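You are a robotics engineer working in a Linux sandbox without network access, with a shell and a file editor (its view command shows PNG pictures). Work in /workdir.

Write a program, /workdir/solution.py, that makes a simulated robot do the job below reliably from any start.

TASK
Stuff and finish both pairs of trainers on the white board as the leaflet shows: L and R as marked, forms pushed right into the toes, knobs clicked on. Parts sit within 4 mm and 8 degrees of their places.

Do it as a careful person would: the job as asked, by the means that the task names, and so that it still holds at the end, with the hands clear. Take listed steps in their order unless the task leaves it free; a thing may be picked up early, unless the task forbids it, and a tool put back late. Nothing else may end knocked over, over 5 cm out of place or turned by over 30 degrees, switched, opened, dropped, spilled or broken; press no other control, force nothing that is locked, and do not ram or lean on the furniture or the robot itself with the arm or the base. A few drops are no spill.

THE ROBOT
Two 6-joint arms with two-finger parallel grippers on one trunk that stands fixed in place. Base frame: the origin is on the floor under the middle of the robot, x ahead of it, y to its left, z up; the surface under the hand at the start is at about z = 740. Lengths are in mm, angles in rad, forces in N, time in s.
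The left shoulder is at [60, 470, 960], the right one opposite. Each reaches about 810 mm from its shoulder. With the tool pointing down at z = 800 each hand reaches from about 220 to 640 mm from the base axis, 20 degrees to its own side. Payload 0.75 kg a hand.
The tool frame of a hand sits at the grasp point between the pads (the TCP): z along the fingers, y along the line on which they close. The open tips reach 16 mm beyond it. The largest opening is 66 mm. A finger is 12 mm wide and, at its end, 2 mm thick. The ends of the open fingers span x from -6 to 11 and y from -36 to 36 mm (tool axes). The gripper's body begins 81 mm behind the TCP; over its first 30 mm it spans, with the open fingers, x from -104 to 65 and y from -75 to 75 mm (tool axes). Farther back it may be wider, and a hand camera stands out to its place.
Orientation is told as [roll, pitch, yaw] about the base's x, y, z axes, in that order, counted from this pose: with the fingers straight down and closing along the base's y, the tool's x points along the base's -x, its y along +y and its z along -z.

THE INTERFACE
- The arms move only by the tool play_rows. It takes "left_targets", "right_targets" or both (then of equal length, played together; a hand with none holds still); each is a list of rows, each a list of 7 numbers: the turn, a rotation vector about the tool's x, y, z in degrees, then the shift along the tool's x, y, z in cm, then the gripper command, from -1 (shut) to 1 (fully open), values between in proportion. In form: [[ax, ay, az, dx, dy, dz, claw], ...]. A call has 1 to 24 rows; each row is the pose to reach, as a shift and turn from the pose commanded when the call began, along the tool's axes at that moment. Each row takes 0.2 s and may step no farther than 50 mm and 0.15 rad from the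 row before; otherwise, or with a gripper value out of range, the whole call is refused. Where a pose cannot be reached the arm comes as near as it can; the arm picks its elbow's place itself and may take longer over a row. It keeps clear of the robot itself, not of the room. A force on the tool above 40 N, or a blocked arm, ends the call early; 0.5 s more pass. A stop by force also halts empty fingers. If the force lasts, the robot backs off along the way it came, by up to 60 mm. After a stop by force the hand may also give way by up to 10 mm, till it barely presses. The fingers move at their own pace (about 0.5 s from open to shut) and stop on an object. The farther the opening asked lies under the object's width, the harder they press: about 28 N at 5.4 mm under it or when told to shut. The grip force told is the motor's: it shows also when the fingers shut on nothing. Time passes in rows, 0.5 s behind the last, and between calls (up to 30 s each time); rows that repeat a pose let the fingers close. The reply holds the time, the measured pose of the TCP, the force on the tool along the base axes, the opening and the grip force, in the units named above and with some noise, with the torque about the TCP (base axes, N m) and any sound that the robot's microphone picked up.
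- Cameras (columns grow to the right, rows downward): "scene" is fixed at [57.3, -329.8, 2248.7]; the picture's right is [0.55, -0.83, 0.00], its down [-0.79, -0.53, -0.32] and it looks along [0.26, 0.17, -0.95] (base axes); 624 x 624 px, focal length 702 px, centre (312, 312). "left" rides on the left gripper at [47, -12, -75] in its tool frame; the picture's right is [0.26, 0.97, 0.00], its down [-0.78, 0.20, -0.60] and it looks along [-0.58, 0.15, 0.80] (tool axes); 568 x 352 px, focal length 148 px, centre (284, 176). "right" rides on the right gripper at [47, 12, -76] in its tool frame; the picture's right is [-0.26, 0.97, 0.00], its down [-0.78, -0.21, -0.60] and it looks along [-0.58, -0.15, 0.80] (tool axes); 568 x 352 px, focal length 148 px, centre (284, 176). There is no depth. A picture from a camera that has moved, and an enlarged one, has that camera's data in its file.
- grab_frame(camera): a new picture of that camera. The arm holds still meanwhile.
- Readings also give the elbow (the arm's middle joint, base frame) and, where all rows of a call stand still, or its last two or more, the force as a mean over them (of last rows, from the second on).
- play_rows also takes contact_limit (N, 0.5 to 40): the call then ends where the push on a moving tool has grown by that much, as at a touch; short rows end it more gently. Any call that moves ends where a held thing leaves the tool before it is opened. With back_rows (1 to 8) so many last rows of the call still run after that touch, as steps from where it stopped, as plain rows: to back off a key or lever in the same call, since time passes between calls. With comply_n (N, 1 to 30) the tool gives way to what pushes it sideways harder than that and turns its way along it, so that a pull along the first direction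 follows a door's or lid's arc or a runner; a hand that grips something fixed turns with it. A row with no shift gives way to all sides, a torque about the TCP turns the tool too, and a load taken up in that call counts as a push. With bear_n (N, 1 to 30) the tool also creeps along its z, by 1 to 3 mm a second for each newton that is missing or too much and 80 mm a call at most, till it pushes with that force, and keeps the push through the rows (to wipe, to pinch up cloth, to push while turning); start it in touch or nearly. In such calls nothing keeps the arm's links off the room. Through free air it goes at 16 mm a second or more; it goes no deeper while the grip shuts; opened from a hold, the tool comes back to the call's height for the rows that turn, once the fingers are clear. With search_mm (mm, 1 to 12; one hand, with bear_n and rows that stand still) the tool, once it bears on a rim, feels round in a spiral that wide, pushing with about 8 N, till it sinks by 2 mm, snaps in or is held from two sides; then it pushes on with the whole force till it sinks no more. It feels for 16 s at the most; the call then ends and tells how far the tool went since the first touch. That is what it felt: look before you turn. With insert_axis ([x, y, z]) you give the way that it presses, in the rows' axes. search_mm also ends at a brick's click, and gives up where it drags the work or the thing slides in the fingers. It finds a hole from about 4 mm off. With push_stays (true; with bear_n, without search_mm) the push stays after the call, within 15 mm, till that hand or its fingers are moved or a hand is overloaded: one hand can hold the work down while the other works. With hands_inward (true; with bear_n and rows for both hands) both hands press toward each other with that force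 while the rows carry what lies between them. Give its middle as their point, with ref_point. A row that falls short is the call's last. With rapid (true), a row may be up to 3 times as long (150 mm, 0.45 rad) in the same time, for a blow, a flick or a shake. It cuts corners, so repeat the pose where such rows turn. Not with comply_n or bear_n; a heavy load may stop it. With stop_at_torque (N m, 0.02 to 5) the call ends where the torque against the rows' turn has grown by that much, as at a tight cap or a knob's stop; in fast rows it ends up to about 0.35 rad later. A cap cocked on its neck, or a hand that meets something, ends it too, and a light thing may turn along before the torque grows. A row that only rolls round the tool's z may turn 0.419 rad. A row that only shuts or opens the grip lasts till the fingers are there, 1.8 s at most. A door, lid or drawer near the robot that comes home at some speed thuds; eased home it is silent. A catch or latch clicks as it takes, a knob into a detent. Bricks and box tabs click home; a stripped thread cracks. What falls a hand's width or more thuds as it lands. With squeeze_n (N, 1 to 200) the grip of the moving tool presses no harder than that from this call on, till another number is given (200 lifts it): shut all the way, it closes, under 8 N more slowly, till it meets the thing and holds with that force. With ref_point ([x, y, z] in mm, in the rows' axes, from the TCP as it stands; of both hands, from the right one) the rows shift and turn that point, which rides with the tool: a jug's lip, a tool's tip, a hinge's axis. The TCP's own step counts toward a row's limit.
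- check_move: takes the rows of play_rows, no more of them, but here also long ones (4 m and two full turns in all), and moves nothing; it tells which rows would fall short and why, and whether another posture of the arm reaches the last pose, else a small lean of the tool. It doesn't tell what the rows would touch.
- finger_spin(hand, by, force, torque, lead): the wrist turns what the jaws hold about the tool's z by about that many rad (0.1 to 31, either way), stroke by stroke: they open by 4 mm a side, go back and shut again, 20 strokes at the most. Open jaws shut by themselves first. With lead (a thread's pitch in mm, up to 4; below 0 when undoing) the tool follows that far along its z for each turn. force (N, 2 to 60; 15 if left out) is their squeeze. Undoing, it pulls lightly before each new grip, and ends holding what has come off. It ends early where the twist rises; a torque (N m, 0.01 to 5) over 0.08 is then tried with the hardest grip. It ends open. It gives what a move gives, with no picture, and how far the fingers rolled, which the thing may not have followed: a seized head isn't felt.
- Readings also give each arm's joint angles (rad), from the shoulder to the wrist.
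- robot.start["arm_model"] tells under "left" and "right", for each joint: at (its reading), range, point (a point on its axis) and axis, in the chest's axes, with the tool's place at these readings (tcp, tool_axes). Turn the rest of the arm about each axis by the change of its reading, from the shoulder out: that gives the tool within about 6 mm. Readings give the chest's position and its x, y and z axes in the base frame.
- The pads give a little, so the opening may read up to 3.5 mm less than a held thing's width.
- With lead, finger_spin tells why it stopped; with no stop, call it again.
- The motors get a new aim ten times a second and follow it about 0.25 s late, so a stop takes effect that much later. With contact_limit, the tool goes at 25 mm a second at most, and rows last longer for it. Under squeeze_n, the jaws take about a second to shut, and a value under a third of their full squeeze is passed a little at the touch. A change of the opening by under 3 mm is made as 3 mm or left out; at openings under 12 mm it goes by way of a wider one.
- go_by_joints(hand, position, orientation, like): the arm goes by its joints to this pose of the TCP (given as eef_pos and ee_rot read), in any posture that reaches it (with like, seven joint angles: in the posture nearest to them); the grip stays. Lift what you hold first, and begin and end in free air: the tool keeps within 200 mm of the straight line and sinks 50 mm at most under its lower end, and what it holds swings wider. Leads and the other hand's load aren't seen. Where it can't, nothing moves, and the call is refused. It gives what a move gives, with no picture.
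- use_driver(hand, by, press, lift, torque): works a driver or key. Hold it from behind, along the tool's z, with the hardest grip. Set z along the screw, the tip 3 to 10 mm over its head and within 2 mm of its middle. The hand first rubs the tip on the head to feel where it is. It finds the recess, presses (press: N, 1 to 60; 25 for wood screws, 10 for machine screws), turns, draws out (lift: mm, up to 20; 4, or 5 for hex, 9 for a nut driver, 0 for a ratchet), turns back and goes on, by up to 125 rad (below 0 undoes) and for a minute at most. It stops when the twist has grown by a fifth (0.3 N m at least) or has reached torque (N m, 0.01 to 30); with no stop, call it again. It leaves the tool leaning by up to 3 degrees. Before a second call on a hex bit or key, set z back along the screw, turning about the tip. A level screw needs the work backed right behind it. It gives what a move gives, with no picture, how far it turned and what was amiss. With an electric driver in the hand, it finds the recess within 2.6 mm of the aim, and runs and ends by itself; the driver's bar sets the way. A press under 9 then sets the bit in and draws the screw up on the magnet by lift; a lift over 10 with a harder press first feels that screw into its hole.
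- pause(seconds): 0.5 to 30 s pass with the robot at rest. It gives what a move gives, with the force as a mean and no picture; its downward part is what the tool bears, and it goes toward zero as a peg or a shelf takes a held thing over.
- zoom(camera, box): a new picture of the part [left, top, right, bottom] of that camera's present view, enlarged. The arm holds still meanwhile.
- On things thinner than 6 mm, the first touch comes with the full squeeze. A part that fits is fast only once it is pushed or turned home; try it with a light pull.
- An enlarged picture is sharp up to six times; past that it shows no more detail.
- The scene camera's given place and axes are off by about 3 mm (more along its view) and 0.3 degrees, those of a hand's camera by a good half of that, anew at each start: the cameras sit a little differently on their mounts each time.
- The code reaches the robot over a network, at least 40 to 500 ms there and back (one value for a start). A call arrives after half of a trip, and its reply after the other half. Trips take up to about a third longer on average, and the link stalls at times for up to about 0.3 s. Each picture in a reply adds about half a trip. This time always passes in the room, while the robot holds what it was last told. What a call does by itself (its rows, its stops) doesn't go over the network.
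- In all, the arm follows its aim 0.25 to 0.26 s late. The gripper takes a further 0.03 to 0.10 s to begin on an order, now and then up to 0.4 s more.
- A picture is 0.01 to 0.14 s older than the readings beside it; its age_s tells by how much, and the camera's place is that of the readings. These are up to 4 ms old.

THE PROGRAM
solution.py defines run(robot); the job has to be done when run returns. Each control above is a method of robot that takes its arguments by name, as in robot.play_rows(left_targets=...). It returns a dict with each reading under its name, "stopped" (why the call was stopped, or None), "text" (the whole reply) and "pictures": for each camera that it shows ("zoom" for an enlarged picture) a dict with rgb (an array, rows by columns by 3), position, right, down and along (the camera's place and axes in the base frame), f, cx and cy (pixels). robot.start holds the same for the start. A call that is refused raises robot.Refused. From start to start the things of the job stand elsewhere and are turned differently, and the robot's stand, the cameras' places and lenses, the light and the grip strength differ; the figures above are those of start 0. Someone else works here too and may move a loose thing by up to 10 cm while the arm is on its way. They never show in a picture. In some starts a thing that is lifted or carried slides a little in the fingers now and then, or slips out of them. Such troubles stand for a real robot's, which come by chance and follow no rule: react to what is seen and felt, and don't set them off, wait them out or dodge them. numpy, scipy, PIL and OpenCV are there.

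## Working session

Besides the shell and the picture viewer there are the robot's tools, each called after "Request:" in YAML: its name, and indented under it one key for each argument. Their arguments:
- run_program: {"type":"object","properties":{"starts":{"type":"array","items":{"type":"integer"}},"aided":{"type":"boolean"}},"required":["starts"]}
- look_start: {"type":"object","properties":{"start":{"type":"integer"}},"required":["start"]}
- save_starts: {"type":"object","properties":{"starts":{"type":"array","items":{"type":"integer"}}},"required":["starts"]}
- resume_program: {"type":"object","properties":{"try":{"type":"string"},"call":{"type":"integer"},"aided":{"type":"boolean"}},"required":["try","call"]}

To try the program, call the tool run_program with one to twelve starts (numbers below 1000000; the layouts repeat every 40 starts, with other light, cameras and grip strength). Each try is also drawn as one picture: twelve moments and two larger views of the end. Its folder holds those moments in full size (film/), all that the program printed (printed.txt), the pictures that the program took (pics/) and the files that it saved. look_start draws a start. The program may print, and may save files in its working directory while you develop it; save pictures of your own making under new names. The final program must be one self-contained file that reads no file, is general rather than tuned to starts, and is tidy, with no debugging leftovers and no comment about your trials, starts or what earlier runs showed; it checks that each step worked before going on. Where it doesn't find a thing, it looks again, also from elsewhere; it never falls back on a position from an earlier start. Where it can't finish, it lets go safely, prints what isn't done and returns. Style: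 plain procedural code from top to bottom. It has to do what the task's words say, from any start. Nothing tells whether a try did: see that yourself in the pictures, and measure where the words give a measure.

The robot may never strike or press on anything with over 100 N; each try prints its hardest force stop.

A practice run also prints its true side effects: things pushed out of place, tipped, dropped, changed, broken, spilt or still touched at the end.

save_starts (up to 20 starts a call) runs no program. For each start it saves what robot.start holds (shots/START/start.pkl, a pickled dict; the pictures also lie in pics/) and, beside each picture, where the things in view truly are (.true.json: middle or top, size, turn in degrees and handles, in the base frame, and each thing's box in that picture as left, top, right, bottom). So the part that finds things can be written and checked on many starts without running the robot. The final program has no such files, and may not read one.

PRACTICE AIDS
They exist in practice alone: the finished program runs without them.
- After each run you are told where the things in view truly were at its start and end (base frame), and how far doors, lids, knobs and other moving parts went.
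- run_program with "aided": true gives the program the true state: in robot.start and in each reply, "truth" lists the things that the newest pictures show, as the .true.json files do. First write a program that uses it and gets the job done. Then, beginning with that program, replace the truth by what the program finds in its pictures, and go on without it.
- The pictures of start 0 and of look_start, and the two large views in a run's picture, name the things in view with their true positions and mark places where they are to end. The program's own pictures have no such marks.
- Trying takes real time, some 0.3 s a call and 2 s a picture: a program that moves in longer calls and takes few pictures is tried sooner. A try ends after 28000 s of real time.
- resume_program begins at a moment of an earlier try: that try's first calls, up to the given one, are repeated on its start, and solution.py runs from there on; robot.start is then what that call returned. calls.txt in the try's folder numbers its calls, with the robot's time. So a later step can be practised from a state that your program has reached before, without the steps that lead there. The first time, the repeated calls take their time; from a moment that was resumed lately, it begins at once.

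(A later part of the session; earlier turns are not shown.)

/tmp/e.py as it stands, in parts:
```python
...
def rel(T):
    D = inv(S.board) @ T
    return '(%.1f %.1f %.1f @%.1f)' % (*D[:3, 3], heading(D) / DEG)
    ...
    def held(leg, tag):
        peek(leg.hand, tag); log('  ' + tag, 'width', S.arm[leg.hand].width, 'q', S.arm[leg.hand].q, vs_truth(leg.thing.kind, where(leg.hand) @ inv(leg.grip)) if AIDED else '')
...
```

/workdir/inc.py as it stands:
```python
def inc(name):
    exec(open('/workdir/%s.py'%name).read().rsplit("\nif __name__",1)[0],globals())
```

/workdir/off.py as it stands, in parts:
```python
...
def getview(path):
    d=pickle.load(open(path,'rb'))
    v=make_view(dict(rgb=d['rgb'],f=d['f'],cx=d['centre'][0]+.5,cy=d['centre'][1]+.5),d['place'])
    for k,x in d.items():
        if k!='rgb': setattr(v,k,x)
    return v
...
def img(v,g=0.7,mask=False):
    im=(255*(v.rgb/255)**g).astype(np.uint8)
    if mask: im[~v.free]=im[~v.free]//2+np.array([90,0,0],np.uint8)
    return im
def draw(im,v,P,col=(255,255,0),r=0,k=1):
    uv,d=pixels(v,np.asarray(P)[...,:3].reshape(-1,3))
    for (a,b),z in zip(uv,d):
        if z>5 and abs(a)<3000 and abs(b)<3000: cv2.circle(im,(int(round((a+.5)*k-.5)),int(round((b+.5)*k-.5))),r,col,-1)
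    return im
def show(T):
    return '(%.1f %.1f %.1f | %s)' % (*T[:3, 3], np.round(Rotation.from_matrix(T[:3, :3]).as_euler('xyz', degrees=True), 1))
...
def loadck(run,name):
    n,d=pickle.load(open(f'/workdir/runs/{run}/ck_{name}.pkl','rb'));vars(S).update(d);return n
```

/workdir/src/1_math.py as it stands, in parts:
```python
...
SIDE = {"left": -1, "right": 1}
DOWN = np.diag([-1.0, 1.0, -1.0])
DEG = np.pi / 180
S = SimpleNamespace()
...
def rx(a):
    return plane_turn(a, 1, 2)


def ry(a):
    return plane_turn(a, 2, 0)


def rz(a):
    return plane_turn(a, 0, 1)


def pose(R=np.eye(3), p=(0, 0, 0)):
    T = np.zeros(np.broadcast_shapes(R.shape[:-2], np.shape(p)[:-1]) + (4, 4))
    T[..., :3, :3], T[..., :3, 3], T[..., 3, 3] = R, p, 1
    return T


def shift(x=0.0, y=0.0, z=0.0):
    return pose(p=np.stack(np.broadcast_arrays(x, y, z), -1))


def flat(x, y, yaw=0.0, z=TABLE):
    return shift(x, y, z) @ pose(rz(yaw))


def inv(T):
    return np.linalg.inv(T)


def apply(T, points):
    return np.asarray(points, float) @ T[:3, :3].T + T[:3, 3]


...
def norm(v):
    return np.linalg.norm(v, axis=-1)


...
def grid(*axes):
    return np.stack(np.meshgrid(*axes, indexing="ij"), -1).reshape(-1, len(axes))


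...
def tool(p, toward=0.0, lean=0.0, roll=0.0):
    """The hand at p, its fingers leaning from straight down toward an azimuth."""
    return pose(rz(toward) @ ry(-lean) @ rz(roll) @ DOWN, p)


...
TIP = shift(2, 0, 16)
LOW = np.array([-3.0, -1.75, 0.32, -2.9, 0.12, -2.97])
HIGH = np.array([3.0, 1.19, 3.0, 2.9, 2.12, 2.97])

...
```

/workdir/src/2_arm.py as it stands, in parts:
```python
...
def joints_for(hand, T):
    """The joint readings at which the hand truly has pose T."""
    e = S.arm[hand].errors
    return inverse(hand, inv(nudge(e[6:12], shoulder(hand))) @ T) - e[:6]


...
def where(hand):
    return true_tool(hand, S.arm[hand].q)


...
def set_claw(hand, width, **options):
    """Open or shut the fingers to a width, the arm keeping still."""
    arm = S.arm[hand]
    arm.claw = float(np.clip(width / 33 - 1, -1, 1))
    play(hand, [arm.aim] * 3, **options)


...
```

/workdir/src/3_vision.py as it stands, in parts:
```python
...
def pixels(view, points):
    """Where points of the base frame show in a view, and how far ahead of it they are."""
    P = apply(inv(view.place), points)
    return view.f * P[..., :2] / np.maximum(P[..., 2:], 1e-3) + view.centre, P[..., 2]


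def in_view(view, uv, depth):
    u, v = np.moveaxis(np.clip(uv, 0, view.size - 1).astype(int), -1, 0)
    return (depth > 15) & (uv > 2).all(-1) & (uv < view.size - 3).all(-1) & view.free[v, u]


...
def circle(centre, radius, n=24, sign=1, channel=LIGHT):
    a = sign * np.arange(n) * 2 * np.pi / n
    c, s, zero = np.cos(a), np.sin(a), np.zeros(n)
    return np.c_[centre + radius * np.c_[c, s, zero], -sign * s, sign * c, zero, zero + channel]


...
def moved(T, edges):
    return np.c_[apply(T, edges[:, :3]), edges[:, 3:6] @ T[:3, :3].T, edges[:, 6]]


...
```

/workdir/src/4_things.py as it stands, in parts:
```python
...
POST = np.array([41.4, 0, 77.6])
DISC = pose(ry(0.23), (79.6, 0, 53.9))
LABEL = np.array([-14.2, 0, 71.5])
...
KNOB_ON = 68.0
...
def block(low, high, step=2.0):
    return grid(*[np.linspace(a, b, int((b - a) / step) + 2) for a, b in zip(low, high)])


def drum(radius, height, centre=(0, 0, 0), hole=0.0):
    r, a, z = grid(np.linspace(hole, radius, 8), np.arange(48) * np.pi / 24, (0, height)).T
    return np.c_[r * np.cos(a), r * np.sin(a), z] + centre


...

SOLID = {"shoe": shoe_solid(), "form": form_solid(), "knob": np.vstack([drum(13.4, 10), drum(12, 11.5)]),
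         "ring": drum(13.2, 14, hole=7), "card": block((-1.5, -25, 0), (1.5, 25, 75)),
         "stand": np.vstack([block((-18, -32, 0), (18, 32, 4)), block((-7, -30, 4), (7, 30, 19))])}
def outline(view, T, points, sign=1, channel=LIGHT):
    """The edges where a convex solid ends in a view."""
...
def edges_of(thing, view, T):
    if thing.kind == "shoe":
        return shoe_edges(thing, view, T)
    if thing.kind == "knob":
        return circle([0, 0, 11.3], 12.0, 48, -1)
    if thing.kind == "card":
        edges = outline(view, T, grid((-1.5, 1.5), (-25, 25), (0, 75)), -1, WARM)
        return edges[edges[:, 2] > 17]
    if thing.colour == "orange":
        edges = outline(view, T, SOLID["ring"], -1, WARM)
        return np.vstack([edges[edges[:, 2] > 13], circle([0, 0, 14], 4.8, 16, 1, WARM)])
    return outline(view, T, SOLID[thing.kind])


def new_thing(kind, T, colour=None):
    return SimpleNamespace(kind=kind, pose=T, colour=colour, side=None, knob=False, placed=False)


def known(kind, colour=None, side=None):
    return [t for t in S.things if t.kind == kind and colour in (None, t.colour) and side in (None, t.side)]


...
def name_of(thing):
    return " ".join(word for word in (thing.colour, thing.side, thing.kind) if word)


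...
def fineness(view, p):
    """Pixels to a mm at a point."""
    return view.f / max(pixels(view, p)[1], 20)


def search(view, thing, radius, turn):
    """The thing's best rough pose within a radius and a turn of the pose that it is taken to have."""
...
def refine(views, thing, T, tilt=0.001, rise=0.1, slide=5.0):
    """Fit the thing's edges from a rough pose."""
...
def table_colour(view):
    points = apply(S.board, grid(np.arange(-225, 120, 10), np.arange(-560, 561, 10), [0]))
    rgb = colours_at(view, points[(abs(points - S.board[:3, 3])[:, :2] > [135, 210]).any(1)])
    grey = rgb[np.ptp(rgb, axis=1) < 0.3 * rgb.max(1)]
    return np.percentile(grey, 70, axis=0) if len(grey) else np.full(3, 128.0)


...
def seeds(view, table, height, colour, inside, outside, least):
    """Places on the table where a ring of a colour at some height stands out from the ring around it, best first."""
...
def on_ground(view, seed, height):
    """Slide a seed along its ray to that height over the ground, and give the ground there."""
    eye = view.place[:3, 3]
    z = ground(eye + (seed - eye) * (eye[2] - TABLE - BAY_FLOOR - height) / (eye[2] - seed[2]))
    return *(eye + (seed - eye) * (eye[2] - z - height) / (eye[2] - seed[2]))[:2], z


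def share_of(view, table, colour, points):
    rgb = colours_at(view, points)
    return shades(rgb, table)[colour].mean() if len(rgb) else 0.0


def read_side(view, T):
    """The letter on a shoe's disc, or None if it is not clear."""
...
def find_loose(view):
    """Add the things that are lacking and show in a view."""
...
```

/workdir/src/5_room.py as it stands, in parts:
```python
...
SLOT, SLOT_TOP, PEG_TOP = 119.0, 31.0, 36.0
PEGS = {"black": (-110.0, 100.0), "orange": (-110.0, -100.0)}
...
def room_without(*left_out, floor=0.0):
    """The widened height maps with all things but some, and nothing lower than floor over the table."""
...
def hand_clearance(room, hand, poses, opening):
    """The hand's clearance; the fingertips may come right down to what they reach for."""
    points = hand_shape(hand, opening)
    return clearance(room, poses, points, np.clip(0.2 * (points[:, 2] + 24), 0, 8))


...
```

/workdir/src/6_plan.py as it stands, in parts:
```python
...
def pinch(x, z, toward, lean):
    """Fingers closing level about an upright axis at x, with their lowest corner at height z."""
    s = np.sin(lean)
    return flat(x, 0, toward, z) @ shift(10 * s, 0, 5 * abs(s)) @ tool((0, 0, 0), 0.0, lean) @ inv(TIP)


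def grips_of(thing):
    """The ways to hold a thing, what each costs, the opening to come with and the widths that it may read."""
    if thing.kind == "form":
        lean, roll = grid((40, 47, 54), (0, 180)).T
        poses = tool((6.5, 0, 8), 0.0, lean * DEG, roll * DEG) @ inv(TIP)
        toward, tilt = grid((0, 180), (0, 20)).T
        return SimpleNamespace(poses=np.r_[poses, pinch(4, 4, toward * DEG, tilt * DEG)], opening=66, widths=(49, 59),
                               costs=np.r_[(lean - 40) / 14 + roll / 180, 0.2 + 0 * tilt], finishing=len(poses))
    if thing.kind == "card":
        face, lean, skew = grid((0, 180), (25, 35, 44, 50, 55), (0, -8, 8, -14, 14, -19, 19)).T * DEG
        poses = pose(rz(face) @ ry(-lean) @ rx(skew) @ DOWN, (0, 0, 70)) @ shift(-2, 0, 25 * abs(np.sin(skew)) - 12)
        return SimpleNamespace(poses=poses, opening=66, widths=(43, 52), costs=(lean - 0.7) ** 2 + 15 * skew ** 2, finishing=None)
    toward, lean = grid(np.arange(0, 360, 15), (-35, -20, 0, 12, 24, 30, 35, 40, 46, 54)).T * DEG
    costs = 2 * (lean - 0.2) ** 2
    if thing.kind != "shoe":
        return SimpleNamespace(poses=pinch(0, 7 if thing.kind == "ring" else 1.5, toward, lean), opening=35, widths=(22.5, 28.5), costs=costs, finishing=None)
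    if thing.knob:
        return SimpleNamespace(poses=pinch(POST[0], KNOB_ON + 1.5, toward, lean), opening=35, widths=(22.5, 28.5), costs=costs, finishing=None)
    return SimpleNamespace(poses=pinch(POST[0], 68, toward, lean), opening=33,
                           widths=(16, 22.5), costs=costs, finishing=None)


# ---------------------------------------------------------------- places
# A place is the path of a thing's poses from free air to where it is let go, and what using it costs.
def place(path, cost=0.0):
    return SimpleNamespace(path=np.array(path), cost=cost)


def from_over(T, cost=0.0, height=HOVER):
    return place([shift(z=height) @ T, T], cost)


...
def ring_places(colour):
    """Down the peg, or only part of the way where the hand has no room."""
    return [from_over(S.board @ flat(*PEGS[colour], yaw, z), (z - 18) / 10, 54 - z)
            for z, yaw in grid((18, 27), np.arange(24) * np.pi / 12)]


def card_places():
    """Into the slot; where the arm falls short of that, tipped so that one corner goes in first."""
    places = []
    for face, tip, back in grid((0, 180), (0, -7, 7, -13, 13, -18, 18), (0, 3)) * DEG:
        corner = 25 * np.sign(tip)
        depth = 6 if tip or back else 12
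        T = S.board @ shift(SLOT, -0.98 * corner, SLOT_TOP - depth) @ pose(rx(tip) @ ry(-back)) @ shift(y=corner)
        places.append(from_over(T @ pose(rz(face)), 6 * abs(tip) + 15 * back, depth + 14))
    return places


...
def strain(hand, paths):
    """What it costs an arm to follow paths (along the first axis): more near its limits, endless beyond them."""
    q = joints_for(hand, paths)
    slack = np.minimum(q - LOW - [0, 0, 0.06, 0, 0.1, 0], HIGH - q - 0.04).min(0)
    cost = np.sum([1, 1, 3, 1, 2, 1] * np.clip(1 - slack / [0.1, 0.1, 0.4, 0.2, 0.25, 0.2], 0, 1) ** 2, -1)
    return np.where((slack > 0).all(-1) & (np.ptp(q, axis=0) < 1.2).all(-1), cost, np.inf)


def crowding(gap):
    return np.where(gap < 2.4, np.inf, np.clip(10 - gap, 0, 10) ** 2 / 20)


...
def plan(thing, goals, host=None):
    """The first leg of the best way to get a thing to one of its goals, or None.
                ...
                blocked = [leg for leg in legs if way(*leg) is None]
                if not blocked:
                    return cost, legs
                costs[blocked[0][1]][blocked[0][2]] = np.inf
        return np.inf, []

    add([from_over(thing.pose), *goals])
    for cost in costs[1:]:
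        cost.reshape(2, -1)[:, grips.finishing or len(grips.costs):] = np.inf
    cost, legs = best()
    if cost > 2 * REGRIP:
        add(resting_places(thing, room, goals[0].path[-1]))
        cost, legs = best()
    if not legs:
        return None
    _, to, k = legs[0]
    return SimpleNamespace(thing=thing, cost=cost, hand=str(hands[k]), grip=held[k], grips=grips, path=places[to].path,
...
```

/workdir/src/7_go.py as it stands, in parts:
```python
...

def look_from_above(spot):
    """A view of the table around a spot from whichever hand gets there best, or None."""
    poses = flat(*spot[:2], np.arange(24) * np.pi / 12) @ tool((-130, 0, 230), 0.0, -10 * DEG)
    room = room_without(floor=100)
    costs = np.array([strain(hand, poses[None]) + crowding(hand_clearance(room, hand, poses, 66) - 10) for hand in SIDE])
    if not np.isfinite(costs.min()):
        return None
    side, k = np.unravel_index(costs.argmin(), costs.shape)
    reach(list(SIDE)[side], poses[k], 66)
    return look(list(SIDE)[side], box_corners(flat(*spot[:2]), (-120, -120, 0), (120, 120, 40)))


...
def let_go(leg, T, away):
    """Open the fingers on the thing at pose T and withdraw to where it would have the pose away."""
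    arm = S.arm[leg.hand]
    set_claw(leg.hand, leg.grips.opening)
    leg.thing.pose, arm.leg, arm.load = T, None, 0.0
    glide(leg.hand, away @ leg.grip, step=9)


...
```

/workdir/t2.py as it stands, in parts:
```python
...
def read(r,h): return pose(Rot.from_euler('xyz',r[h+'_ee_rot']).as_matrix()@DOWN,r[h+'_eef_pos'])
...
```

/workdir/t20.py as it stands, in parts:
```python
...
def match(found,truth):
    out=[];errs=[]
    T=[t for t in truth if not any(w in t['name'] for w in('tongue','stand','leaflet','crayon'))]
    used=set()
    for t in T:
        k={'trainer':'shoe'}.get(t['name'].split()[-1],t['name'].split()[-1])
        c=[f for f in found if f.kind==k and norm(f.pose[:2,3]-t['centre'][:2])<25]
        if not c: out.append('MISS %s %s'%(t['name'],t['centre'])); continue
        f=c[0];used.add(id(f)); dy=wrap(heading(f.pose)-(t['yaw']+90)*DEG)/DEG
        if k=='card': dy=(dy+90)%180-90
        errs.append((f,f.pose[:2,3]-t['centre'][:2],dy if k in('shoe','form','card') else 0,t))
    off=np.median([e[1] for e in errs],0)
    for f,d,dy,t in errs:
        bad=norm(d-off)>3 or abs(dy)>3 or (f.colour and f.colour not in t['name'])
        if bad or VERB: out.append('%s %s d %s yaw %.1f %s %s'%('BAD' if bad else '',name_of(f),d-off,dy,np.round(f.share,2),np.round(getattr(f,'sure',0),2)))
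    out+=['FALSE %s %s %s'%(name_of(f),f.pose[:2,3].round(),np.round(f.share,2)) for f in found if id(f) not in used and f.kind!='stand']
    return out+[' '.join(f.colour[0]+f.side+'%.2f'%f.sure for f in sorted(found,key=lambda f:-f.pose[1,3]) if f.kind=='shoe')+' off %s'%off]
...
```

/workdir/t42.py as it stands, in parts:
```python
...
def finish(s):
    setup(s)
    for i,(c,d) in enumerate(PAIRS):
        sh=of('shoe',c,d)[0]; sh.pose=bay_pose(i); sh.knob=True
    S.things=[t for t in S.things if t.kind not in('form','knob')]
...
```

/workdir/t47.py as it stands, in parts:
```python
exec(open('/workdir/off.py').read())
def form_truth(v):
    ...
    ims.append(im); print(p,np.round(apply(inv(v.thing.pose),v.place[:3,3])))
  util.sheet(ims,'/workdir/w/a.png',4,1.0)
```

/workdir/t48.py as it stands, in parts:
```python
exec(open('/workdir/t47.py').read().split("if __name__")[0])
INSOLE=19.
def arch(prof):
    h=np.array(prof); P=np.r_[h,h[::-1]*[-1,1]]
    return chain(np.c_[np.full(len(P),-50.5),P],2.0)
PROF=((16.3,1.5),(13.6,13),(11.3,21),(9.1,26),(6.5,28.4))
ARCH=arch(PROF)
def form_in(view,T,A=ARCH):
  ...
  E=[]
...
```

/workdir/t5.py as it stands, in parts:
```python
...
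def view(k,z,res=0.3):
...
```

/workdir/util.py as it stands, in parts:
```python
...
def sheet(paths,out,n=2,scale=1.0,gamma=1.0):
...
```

```bash
cd /workdir
python3 - <<'EOF'
p='src/1_math.py'; s=open(p).read()
s=s.replace("HIGH = np.array([3.0, 1.19, 3.0, 2.9, 2.12, 2.97])","HIGH = np.array([3.0, 1.228, 3.0, 2.9, 2.12, 2.97])")
open(p,'w').write(s)
p='src/6_plan.py'; s=open(p).read()
s=s.replace('''    slack = np.minimum(q - LOW - [0, 0, 0.06, 0, 0.1, 0], HIGH - q - 0.04).min(0)
    cost = np.sum([1, 1, 3, 1, 2, 1] * np.clip(1 - slack / [0.1, 0.1, 0.4, 0.2, 0.25, 0.2], 0, 1) ** 2, -1)''',
'''    slack = np.minimum(q - LOW - [0, 0, 0.06, 0, 0.08, 0], HIGH - q - [0.04, 0.008, 0.04, 0.04, 0.04, 0.04]).min(0)
    cost = np.sum([1, 3, 3, 1, 2, 1] * np.clip(1 - slack / [0.1, 0.16, 0.4, 0.2, 0.25, 0.2], 0, 1) ** 2, -1)''')
s=s.replace("grid((0, 180), (25, 35, 44, 50, 55), (0, -8, 8, -14, 14, -19, 19))","grid((0, 180), (25, 35, 44, 50, 55, 60), (0, -4, 4, -8, 8, -13, 13, -18, 18))")
s=s.replace('''    for face, tip, back in grid((0, 180), (0, -7, 7, -13, 13, -18, 18), (0, 3)) * DEG:
        corner = 25 * np.sign(tip)
        depth = 6 if tip or back else 12
        T = S.board @ shift(SLOT, -0.98 * corner, SLOT_TOP - depth) @ pose(rx(tip) @ ry(-back)) @ shift(y=corner)
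        places.append(from_over(T @ pose(rz(face)), 6 * abs(tip) + 15 * back, depth + 14))''',
'''    for face, side, tip, back in grid((0, 180), (-1, 1), (0, 7, 13, 18, 21, 24, 27), (0, 2, 3.5)):
        depth = 6 if tip or back else 12
        turn = rz(side * back * DEG * (tip > 10)) @ rx(side * tip * DEG) @ ry(-back * DEG)
        T = S.board @ shift(SLOT, -24.5 * side, SLOT_TOP - depth) @ pose(turn) @ shift(y=25 * side - 0.5 * side * (tip == 0))
        places.append(from_over(T @ pose(rz(face * DEG)), (tip / 12) ** 2 + 0.4 * back, depth + 14))''')
s=s.replace("for z, yaw in grid((18, 27), np.arange(24) * np.pi / 12)]","for z, yaw in grid((18, 26, 31), np.arange(24) * np.pi / 12)]")
open(p,'w').write(s)
EOF
cat > t50.py <<'EOF'
exec(open("/workdir/inc.py").read()); inc("t42")
VERB=True
def card_info(p):
    T=p.legs[-1][2]; D=inv(S.board)@T; k=p.legs[-1][1]; g=grid((0, 180), (25, 35, 44, 50, 55, 60), (0, -4, 4, -8, 8, -13, 13, -18, 18))[k]
    return '%.1f %s grip %s pose %s q %s'%(p.cost,p.hand,g,np.round(Rotation.from_matrix(D[:3,:3]).as_euler('xyz',degrees=True)),np.round(joints_for(p.hand,T@p.grip),2))
if __name__=='__main__':
  for s in (2,17):
    finish(s); r=of('ring','orange')[0]; why(r,ring_places('orange'))
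  for s in (3,6,14,16,12,18,5,13,15,17,0):
    finish(s); S.things=[t for t in S.things if t.kind!='ring']; r=of('card')[0]; p=plan(r,card_places()); print(s,S.board[:2,3].round(),rel(r.pose),card_info(p) if p else None)
    if not p: why(r,card_places())
EOF
python3 t50.py | sed 's/  */ /g'
```

```text
 left pick reach 0 clear 0 best -99.0 | goal reach 240 clear 0 best 0.5 | both 0
 right pick reach 183 clear 174 best 15.0 | goal reach 240 clear 0 best 0.5 | both 0
 left pick reach 122 clear 29 best 9.7 | goal reach 216 clear 0 best -0.1 | both 0
 right pick reach 150 clear 25 best 9.7 | goal reach 240 clear 0 best 0.0 | both 0
3 [587. -30.] -174,-164,5@85 9.4 right grip [ 0 50 4] pose [21. -3. 2.] q [ 0.62 1.16 0.67 -0.56 0.37 1.14]
6 [587. 15.] -186,-160,5@90 11.6 left grip [180 50 -4] pose [ 24. 3. 178.] q [ 0.63 1.19 0.61 -0.51 0.36 1.14]
14 [587. 23.] -169,-175,5@90 12.8 left grip [180 50 0] pose [ 27. 2. 179.] q [ 0.63 1.17 0.61 -0.52 0.43 1.19]
16 [587. 12.] -180,-126,5@73 13.5 left grip [180 50 0] pose [ 27. 3. 178.] q [ 0.64 1.2 0.57 -0.54 0.43 1.21]
12 [587. 65.] -173,-139,5@114 6.2 left grip [180 50 -8] pose [ 13. 0. 180.] q [ 0.59 1.14 0.65 -0.45 0.46 0.95]
18 [587. -42.] -161,-144,5@87 8.9 right grip [180 44 13] pose [ -18. 2. -179.] q [0.56 1.17 0.61 0.04 0.4 0.53]
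5 [537. 66.] -186,-167,5@95 3.3 left grip [180 50 -8] pose [ 0. 0. 180.] q [ 0.71 1.06 0.81 -0.76 0.59 1.14]
13 [537. 115.] -171,-172,5@91 3.1 left grip [180 50 4] pose [ 0. 0. 180.] q [ 0.7 1.03 0.87 -0.9 0.77 1.26]
15 [537. 69.] -162,-177,5@85 7.7 left grip [180 55 13] pose [ 13. 2. 178.] q [ 0.75 1.11 0.75 -1. 0.81 1.51]
17 [537. 66.] -186,-146,5@83 3.3 left grip [180 50 -8] pose [ 0. 0. 180.] q [ 0.71 1.07 0.81 -0.76 0.6 1.14]
0 [487. -28.] -181,-184,5@83 3.1 right grip [ 0 50 4] pose [0. 0. 0.] q [ 0.84 1.06 0.82 -0.87 0.75 1.3 ]
```

```bash
cd /workdir && cat > t51.py <<'EOF'
exec(open("/workdir/inc.py").read()); inc("t42")
for s in range(20):
  finish(s); o=[]
  for c in PEGS:
    r=of('ring',c)[0]; S.things=[t for t in S.things if t is not r]; room=room_without(r)
    W=grid(np.arange(0,360,15),(-35,-20,-10,0,6,12,18,24,30,35,40,46,54)); 
    for z,gz,op in ((18,7,35),(26,7,30),(31,9,29.5)):
        best=(-9,)
        for hand in SIDE:
            P=S.board@flat(*PEGS[c],0,z)@pinch(0,gz,*(W.T*DEG)); ok=np.isfinite(strain(hand,P[None]))
            if ok.any():
                g=hand_clearance(room,hand,P[ok],op); best=max(best,(round(float(g.max()),1),hand[0],W[ok][g.argmax()].tolist()))
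        o.append(best)
  if min(o[0][0],o[3][0])<6: print(s,o[:3] if o[0][0]<6 else '',o[3:])
EOF
python3 t51.py
```

```text
0  [(2.5, 'r', [180, -35]), (5.0, 'r', [0, 40]), (6.7, 'r', [0, 46])]
1  [(2.5, 'r', [345, 54]), (5.0, 'r', [0, 40]), (6.7, 'r', [0, 46])]
2  [(0.0, 'r', [15, 46]), (0.0, 'r', [15, 35]), (0.0, 'r', [0, 12])]
3  [(2.5, 'r', [180, -35]), (5.0, 'r', [0, 40]), (6.7, 'r', [0, 46])]
4  [(2.5, 'r', [180, -35]), (5.0, 'r', [0, 40]), (6.7, 'r', [0, 46])]
5  [(5.0, 'r', [180, -35]), (7.5, 'r', [0, 40]), (7.5, 'r', [0, 40])]
6  [(2.5, 'r', [180, -35]), (5.0, 'r', [0, 40]), (6.7, 'r', [0, 46])]
7  [(2.5, 'r', [180, -35]), (5.0, 'r', [0, 40]), (6.7, 'r', [0, 46])]
8  [(5.0, 'r', [180, -35]), (7.5, 'r', [0, 40]), (7.5, 'r', [0, 40])]
9  [(5.0, 'r', [180, -35]), (7.5, 'r', [0, 40]), (7.5, 'r', [0, 40])]
10  [(2.5, 'r', [180, -35]), (5.0, 'r', [180, -35]), (5.0, 'r', [0, 40])]
12  [(2.5, 'r', [180, -35]), (2.5, 'r', [180, -35]), (2.5, 'r', [0, 40])]
13  [(5.0, 'r', [180, -35]), (5.0, 'r', [0, 40]), (7.5, 'r', [0, 40])]
14  [(2.5, 'r', [180, -35]), (5.0, 'r', [0, 40]), (6.7, 'r', [0, 46])]
15  [(5.0, 'r', [345, 54]), (5.0, 'r', [0, 40]), (6.7, 'r', [0, 46])]
16  [(5.0, 'r', [180, -35]), (5.0, 'r', [0, 40]), (5.0, 'r', [0, 40])]
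17  [(-8.3, 'r', [15, 46]), (0.0, 'r', [15, 35]), (1.9, 'r', [15, 40])]
18  [(1.8, 'r', [345, 54]), (2.6, 'r', [345, 54]), (7.5, 'r', [345, 54])]
19  [(5.0, 'r', [180, -35]), (5.0, 'r', [0, 40]), (7.5, 'r', [0, 40])]
```

```bash
cd /workdir && python3 - <<'EOF'
p='src/6_plan.py'; s=open(p).read()
a=s.index("def grips_of"); b=s.index("# ---------------------------------------------------------------- places")
s=s[:a]+'''def grip_set(poses, costs, widths, opening, parting=None, finishing=None):
    """Grips with their costs, the widths that the fingers may read, and their opening before and after.

    Only the first few (finishing) can bring the thing to its goal.
    """
    return SimpleNamespace(poses=poses, costs=costs, widths=widths, opening=opening, parting=parting or opening,
                           finishing=finishing or len(poses))


def grips_of(thing):
    if thing.kind == "form":
        lean, roll = grid((40, 47, 54), (0, 180)).T
        from_behind = tool((6.5, 0, 8), 0.0, lean * DEG, roll * DEG) @ inv(TIP)
        from_above = pinch(4, 4, *grid((0, 180), (0, 20)).T * DEG)
        costs = np.r_[(lean - 40) / 14 + roll / 180, np.full(len(from_above), 0.2)]
        return grip_set(np.r_[from_behind, from_above], costs, (49, 59), 66, finishing=len(from_behind))
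    if thing.kind == "card":
        face, lean, skew = grid((0, 180), (25, 35, 44, 50, 55, 60), (0, -4, 4, -8, 8, -13, 13, -18, 18)).T * DEG
        poses = pose(rz(face) @ ry(-lean) @ rx(skew) @ DOWN, (0, 0, 70)) @ shift(-2, 0, 25 * abs(np.sin(skew)) - 12)
        return grip_set(poses, (lean - 0.7) ** 2 + 15 * skew ** 2, (43, 52), 66)
    toward, lean = grid(np.arange(0, 360, 15), (-35, -20, 0, 12, 24, 30, 35, 40, 46, 54)).T * DEG
    costs = 2 * (lean - 0.2) ** 2
    if thing.kind == "ring":
        return grip_set(pinch(0, 8, toward, lean), costs, (22.5, 28.5), 35, 30)
    if thing.kind == "knob":
        return grip_set(pinch(0, 1.5, toward, lean), costs, (22.5, 28.5), 35)
    if thing.knob:
        return grip_set(pinch(POST[0], KNOB_ON + 1.5, toward, lean), costs, (22.5, 28.5), 35)
    return grip_set(pinch(POST[0], 68, toward, lean), costs, (16, 22.5), 33)


'''.replace("from_above","upright")+s[b:]
s=s.replace("    return np.where(gap < 2.4, np.inf, np.clip(10 - gap, 0, 10) ** 2 / 20)","    return np.where(gap < -0.1, np.inf, np.clip(10 - gap, 0, 10) ** 2 / 20 + 8 * (gap < 2.4))")
s=s.replace('''        for hand in SIDE:
            k = np.flatnonzero(np.isfinite(costs[i]) & (hands == hand))
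            gaps = hand_clearance(inner_room if 0 < i <= len(goals) else room, hand, places[i].path[1:, None] @ held[k], grips.opening)
''','''        around, opening = (inner_room, grips.parting) if 0 < i <= len(goals) else (room, grips.opening)
        for hand in SIDE:
            k = np.flatnonzero(np.isfinite(costs[i]) & (hands == hand))
            gaps = hand_clearance(around, hand, places[i].path[1:, None] @ held[k], opening)
''')
s=s.replace("grips.finishing or len(grips.costs):]","grips.finishing:]")
s=s.replace("(tip / 12) ** 2 + 0.4 * back","(tip / 13) ** 3 + 0.4 * back")
open(p,'w').write(s)
p='src/7_go.py'; s=open(p).read()
s=s.replace("    set_claw(leg.hand, leg.grips.opening)\n    leg.thing.pose","    set_claw(leg.hand, leg.grips.parting)\n    leg.thing.pose")
open(p,'w').write(s)
EOF
cat > t52.py <<'EOF'
exec(open('/workdir/off.py').read())
ims=[]; R=[]
for p in sorted(glob.glob('/workdir/runs/052*/v*_sight_knob.pkl')):
    v=getview(p); loadck(p.split('/')[-2],'06'); th=v.thing; th.pose=v.before
    f=refine([v],th,search(v,th,7,0),0.004,0.3); R.append((f.share,p,f,v))
    print(p[18:-15],'%d/%d'%(f.met,f.shown),end='; ')
for sh,p,f,v in sorted(R,key=lambda r:r[0])[:6]:
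    im=img(v,.6); draw(im,v,moved(f.pose,edges_of(v.thing,v,f.pose))); ims.append(im)
util.sheet(ims,'/workdir/w/a.png',3,0.6)
EOF
python3 t52.py
```

```text
start0/v0507 29/48; start0/v0540 43/48; start0/v0584 44/48; start0/v0608 19/48; start11/v0492 42/48; start11/v0526 43/48; start11/v0564 15/48; start11/v0577 15/48; start11/v0590 14/48; start11/v0603 18/48; start11/v0616 16/48; start4/v0513 44/48; start4/v0549 40/48; start4/v0572 39/48; start4/v0614 42/48; start8/v0492 38/48; start8/v0530 44/48; start8/v0565 41/48; start8/v0590 35/48; start9/v0534 41/48; start9/v0602 41/48; start9/v0626 36/48; start9/v0662 22/48; 
```

View /workdir/w/a.png

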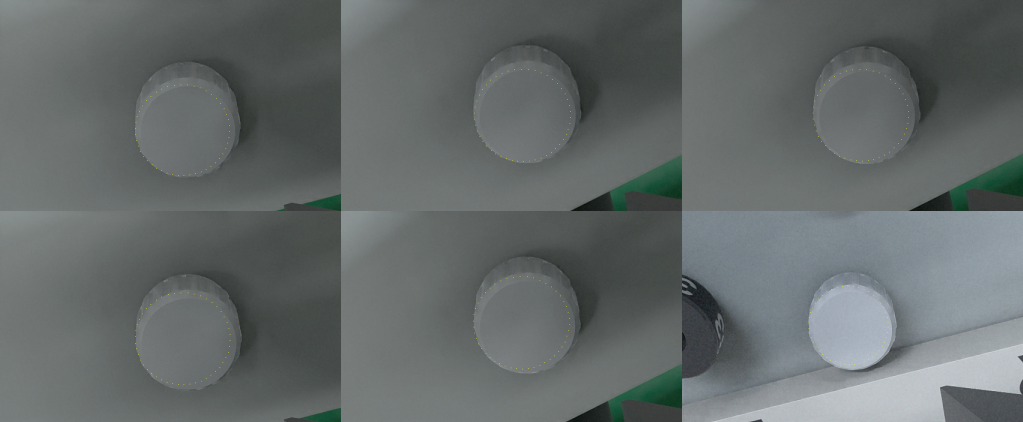

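```bash
cd /workdir && cat > t53.py <<'EOF'
exec(open('/workdir/off.py').read())
old=edges_of
K=np.vstack([drum(13.3,9.8),drum(12,11.3)])
def m_out(thing,view,T): return outline(view,T,K,-1)
def m_both(thing,view,T):
    top=circle([0,0,11.3],12.0,48,-1); eye=apply(inv(T),view.place[:3,3])
    return np.vstack([outline(view,T,K,-1),top[top[:,:2]@eye[:2]>0]])
for name,m in (('top',old),('out',m_out),('both',m_both)):
  edges_of=m; o=[]; E=[]
  for p in sorted(glob.glob('/workdir/runs/052*/v*_sight_knob.pkl')):
    v=getview(p); loadck(p.split('/')[-2],'06'); th=v.thing; th.pose=v.before
    f=refine([v],th,search(v,th,7,0),0.004,0.3); o.append('%.2f'%f.share)
    t=min([t for t in v.truth if t['name'].endswith('knob')],key=lambda t:norm(np.array(t['centre'])-f.pose[:3,3])); E.append(f.pose[:2,3]-t['centre'][:2]-S.off[:2])
  print(name,' '.join(o),np.std(E,0),np.abs(E).max(0))
EOF
python3 t53.py
```

```text
top 0.60 0.90 0.92 0.40 0.88 0.90 0.31 0.31 0.29 0.38 0.33 0.92 0.83 0.81 0.88 0.79 0.92 0.85 0.73 0.85 0.85 0.75 0.46 [0.86 0.86] [2.05 2.27]
out 0.84 0.84 0.64 0.98 0.72 0.81 0.84 0.81 0.92 0.80 0.80 0.47 0.80 0.70 0.45 0.94 0.94 0.83 0.89 0.69 0.81 0.89 0.91 [1.01 1.8 ] [4.1  6.67]
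both 0.77 0.90 0.74 0.82 0.75 0.83 0.73 0.70 0.73 0.70 0.66 0.76 0.83 0.77 0.60 0.95 0.93 0.84 0.80 0.78 0.84 0.77 0.76 [0.36 0.56] [0.86 1.2 ]
```

```bash
cd /workdir && python3 - <<'EOF'
p='src/4_things.py'; s=open(p).read()
s=s.replace('''        return circle([0, 0, 11.3], 12.0, 48, -1)
''','''        top = circle([0, 0, 11.3], 12.0, 48, -1)
        near = top[:, :2] @ apply(inv(T), view.place[:3, 3])[:2] > 0
        return np.vstack([outline(view, T, SOLID["knob"], -1), top[near]])
''').replace('np.vstack([drum(13.4, 10), drum(12, 11.5)])','np.vstack([drum(13.3, 9.8), drum(12, 11.4)])')
open(p,'w').write(s)
EOF
cat > t54.py <<'EOF'
"regression of the survey on all kept table views"
exec(open('/workdir/off.py').read())
import time
MID = dict(shoe=47, form=16, knob=5.75, ring=7, card=37.5, stand=9)
def test(p):
    run=p.split('/')[-2]; v=getview(p)
    loadck(run,'cal' if run[:3]=='038' else '01'); S.things=[]; S.stuffed=set()
    find_loose(v); out=[]
    T=[t for t in v.truth if t['name'].split()[-1] in('trainer','form','knob','ring','card')]
    kind=lambda t:{'trainer':'shoe'}.get(t['name'].split()[-1],t['name'].split()[-1])
    for t in T:
        c=np.array(t['centre'],float); d=min([norm(apply(x.pose,[0,0,MID[x.kind]])-c) for x in known(kind(t))],default=99)
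        if d>12 and not(kind(t)=='form' and c[2]>770):
            vis=in_view(v,*pixels(v,c+block((-12,-12,0),(12,12,0),6)+[0,0,MID[kind(t)]*.6])).mean()
            out.append('MISS %s %s vis %.1f tilt %d'%(kind(t),np.round(apply(inv(S.board),c)),vis,t['tilt']))
    for x in S.things:
        if x.kind!='stand' and min([norm(apply(x.pose,[0,0,MID[x.kind]])-t['centre']) for t in T if kind(t)==x.kind],default=99)>12: out.append('FALSE %s %s'%(name_of(x),np.round(apply(inv(S.board),x.pose[:3,3]))))
    return out
if __name__=='__main__':
    t0=time.time(); n=0
    for pat in sys.argv[1:]:
      for p in sorted(glob.glob('/workdir/runs/%s_table.pkl'%pat)):
        o=test(p); n+=1
        if o: print(p[14:-10],'; '.join(o).replace('  ',' '),flush=True)
    print(n,time.time()-t0)
EOF
(python3 t54.py '038*/v*' '052*/v00*' '052_start5/v0[1-3]*' > w/o1.txt 2>&1 &); python3 t54.py '056*/v00*' '056_start[236]/v01*' '056_start18/v01*'; sleep 5; cat w/o1.txt
```

```text
056_start0/v0044 MISS knob [-219.  55.  6.] vis 1.0 tilt 0; MISS knob [-149. -13.  6.] vis 1.0 tilt 0
056_start1/v0043 MISS form [-153. 459.  16.] vis 0.0 tilt 0; MISS knob [-180. 173.  6.] vis 1.0 tilt 0; MISS knob [-193. 101.  6.] vis 1.0 tilt 0
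056_start10/v0044 MISS knob [-154. 178.  6.] vis 1.0 tilt 0
056_start12/v0045 MISS knob [-170. 223.  6.] vis 1.0 tilt 0; MISS knob [-144.  43.  6.] vis 1.0 tilt 0
056_start13/v0045 MISS knob [-177. 119.  6.] vis 1.0 tilt 0
056_start18/v0045 MISS knob [-161. 190.  6.] vis 1.0 tilt 0; MISS knob [-143.  80.  6.] vis 1.0 tilt 0; MISS knob [-203. 118.  6.] vis 1.0 tilt 0; MISS knob [-197.  57.  6.] vis 1.0 tilt 0
056_start2/v0045 MISS ring [-126. -333.  7.] vis 1.0 tilt 0
056_start3/v0045 MISS knob [-161. 182.  6.] vis 1.0 tilt 0; MISS knob [-143.  96.  6.] vis 1.0 tilt 0; MISS knob [-205.  52.  6.] vis 1.0 tilt 0
056_start3/v0096 MISS knob [-161. 182.  6.] vis 1.0 tilt 0; MISS knob [-143.  96.  6.] vis 1.0 tilt 0; MISS knob [-205.  52.  6.] vis 1.0 tilt 0; MISS knob [-153.  11.  6.] vis 1.0 tilt 0
056_start5/v0045 MISS ring [-230. -295.  7.] vis 1.0 tilt 0
056_start6/v0046 MISS knob [-172. 161.  6.] vis 1.0 tilt 0; MISS knob [-155.  57.  6.] vis 1.0 tilt 0; MISS knob [-180.  7.  6.] vis 1.0 tilt 0
056_start3/v0164 MISS shoe [-13. 64. 65.] vis 1.0 tilt 11; MISS knob [-161. 182.  6.] vis 1.0 tilt 0; MISS knob [-205.  52.  6.] vis 1.0 tilt 0; MISS knob [-153.  11.  6.] vis 1.0 tilt 0
056_start6/v0149 MISS shoe [-14. 62. 75.] vis 1.0 tilt 26; MISS knob [-172. 161.  6.] vis 1.0 tilt 0; MISS knob [-180.  7.  6.] vis 1.0 tilt 0
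056_start18/v0183 MISS shoe [-12. 72. 64.] vis 1.0 tilt 10; MISS knob [-161. 190.  6.] vis 1.0 tilt 0; MISS knob [-143.  80.  6.] vis 1.0 tilt 0; MISS knob [-203. 118.  6.] vis 1.0 tilt 0; MISS knob [-197.  57.  6.] vis 1.0 tilt 0
16 47.83339047431946
038_start1/v0012 MISS form [-153. 459.  16.] vis 1.0 tilt 0; MISS ring [-208. -111.  7.] vis 1.0 tilt 0; MISS knob [-180. 173.  6.] vis 1.0 tilt 0; MISS knob [-193. 101.  6.] vis 1.0 tilt 0
038_start10/v0012 MISS knob [-154. 178.  6.] vis 1.0 tilt 0; MISS knob [-145. 118.  6.] vis 1.0 tilt 0; MISS knob [-176.  -8.  6.] vis 1.0 tilt 0
038_start13/v0012 MISS knob [-161. 200.  6.] vis 1.0 tilt 0
038_start14/v0013 MISS knob [-177.  44.  6.] vis 1.0 tilt 0
038_start18/v0012 MISS knob [-161. 190.  6.] vis 1.0 tilt 0; MISS knob [-143.  80.  6.] vis 1.0 tilt 0; MISS knob [-203. 118.  6.] vis 1.0 tilt 0; MISS knob [-197.  57.  6.] vis 1.0 tilt 0
038_start3/v0012 MISS knob [-161. 182.  6.] vis 1.0 tilt 0; MISS knob [-143.  96.  6.] vis 1.0 tilt 0; MISS knob [-205.  52.  6.] vis 1.0 tilt 0
038_start5/v0013 MISS knob [-162. 175.  6.] vis 1.0 tilt 0
038_start6/v0012 MISS knob [-172. 161.  6.] vis 1.0 tilt 0; MISS knob [-180.  7.  6.] vis 1.0 tilt 0
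038_start9/v0011 MISS knob [-166. 177.  6.] vis 1.0 tilt 0; MISS knob [-202. 124.  6.] vis 1.0 tilt 0
052_start0/v0044 MISS knob [-178. 131.  6.] vis 1.0 tilt 0; MISS knob [-219.  55.  6.] vis 1.0 tilt 0; MISS knob [-149. -13.  6.] vis 1.0 tilt 0
052_start11/v0041 MISS knob [-173. 119.  6.] vis 1.0 tilt 0; MISS knob [-147.  53.  6.] vis 1.0 tilt 0
052_start4/v0041 MISS knob [-144. 109.  6.] vis 1.0 tilt 0; MISS knob [-171. 181.  6.] vis 1.0 tilt 0
052_start5/v0045 MISS ring [-230. -295.  7.] vis 1.0 tilt 0; MISS knob [-203.  72.  6.] vis 1.0 tilt 0
052_start8/v0043 MISS knob [-187. 178.  6.] vis 1.0 tilt 0; MISS knob [-187. 125.  6.] vis 1.0 tilt 0
052_start9/v0043 MISS knob [-166. 177.  6.] vis 1.0 tilt 0; MISS knob [-202. 124.  6.] vis 1.0 tilt 0; MISS knob [-144.  93.  6.] vis 1.0 tilt 0
052_start5/v0112 MISS knob [-162. 175.  6.] vis 1.0 tilt 0
17 52.47242093086243
```

```bash
cd /workdir && python3 - <<'EOF'
p='src/4_things.py'; s=open(p).read()
s=s.replace('''        near = top[:, :2] @ apply(inv(T), view.place[:3, 3])[:2] > 0
        return np.vstack([outline(view, T, SOLID["knob"], -1), top[near]])
''','''        near = top[:, :2] @ apply(inv(T), view.place[:3, 3])[:2] > 0
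        return top if fineness(view, T[:3, 3]) < 4 else np.vstack([outline(view, T, SOLID["knob"], -1), top[near]])
''')
open(p,'w').write(s)
EOF
cat > t55.py <<'EOF'
exec(open('/workdir/off.py').read())
ims=[]
for p in ('056_start3/v0164','056_start6/v0149','056_start18/v0183'):
    v=getview('/workdir/runs/%s_table.pkl'%p); loadck(p.split('/')[0],'01'); S.things=[]; table=table_colour(v)
    for seed in seeds(v, table, POST[2], "red", (3, 5), (7, 9), 0.3):
        b=apply(inv(S.board),seed)
        if not(abs(b[1]-65)<40 and abs(b[0]-30)<50): continue
        x, y, z = on_ground(v, seed, POST[2])
        poses = flat(x, y, np.arange(90) * np.pi / 45, z) @ shift(-POST[0])
        marks = [share_of(v, table, "white", apply(T @ DISC, drum(9, 0)[-96::4]))+ share_of(v, table, "blue", apply(T, LABEL + block((-2, -4, 0), (2, 4, 0)))) for T in poses]
        shoe = new_thing("shoe", poses[np.argmax(marks)]); r=search(v, shoe, 3, 0.1)
        for tilt,rise in ((0.01,1),(0.1,5),(0.2,10)):
            fit = refine([v], shoe, r, tilt, rise); print(p,np.round(b),max(marks).round(2),tilt,fit.met,fit.shown,show(inv(S.board)@fit.pose),read_side(v,fit.pose))
        im=img(v); draw(im,v,moved(fit.pose,edges_of(shoe,v,fit.pose))); u,w=pixels(v,seed)[0].astype(int); ims.append(cv2.resize(im[w-130:w+130,u-170:u+170],None,fx=1,fy=1))
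util.sheet(ims,'/workdir/w/a.png',3,1.0)
EOF
python3 t55.py
```

```text
056_start3/v0164 [33. 66. 78.] 1.17 0.01 77 144 (-11.4 67.3 8.0 | [-0.   0.1 -5. ]) R
056_start3/v0164 [33. 66. 78.] 1.17 0.1 122 145 (-19.3 78.1 14.0 | [10.5  5.9 -0.2]) R
056_start3/v0164 [33. 66. 78.] 1.17 0.2 127 145 (-19.5 78.2 14.6 | [10.7  5.9 -0.1]) R
056_start6/v0149 [33. 50. 78.] 1.28 0.01 62 144 (-9.7 59.2 8.0 | [  0.1   0.1 -14.2]) L
056_start6/v0149 [33. 50. 78.] 1.28 0.1 70 144 (-17.4 69.2 14.1 | [  7.6   7.5 -11.4]) L
056_start6/v0149 [33. 50. 78.] 1.28 0.2 68 143 (-16.5 70.3 12.5 | [  8.3   7.3 -11.4]) L
056_start18/v0183 [34. 64. 78.] 1.22 0.01 81 146 (-9.9 65.2 7.9 | [ 0.   0.1 -4.5]) None
056_start18/v0183 [34. 64. 78.] 1.22 0.1 119 145 (-16.7 75.6 12.9 | [10.2  5.1  0.4]) R
056_start18/v0183 [34. 64. 78.] 1.22 0.2 115 145 (-16.8 75.7 13.2 | [10.3  5.1  0.3]) R
```

View /workdir/w/a.png

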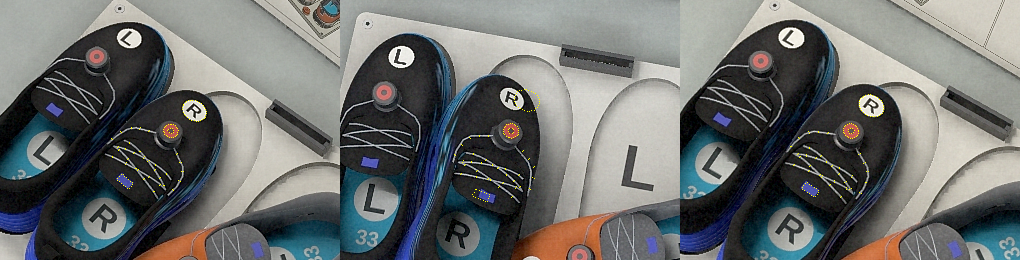

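```bash
cd /workdir && grep -E "survey|Trouble|lookout" runs/052_start5/log.txt | cut -c1-110 | awk 'NR<8 || NR>27' | head -16; ls runs/052_start5/*table*
```

```text
[47] lookout [ 369.51 -196.61  740.  ] True
[48] survey True (-538.8 -62.0 -740.0 @-0.2)  off [ 1.37 -2.17  0.  ]
[100] Trouble: the left arm was stopped: stopped in row 4 (left hand): the held thing left the tool; the comma
[114] lookout [ 369.51 -196.61  740.  ] True
[117] lookout [508.06 193.91 740.  ] True
[120] lookout [ 510.48 -456.09  740.  ] True
[122] lookout [ 510.   -326.09  740.  ] True
[168] lookout [ 629.51 -195.64  740.  ] True
[171] lookout [627.08 454.35 740.  ] True
[172] survey True (-538.8 -62.0 -740.0 @-0.2)  off [ 1.37 -2.17  0.  ]
[506] Trouble: the form does not move in the orange L shoe
[518] survey True (-538.8 -62.0 -740.0 @-0.2)  off [ 1.37 -2.17  0.  ]
[521] Trouble: the orange L shoe is not where it was
[533] survey True (-538.8 -62.0 -740.0 @-0.2)  off [ 1.37 -2.17  0.  ]
[536] Trouble: the orange L shoe is not where it was
[548] survey True (-538.8 -62.0 -740.0 @-0.2)  off [ 1.37 -2.17  0.  ]
runs/052_start5/v0045_table.pkl
runs/052_start5/v0112_table.pkl
runs/052_start5/v0517_table.pkl
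runs/052_start5/v0532_table.pkl
runs/052_start5/v0547_table.pkl
runs/052_start5/v0562_table.pkl
```

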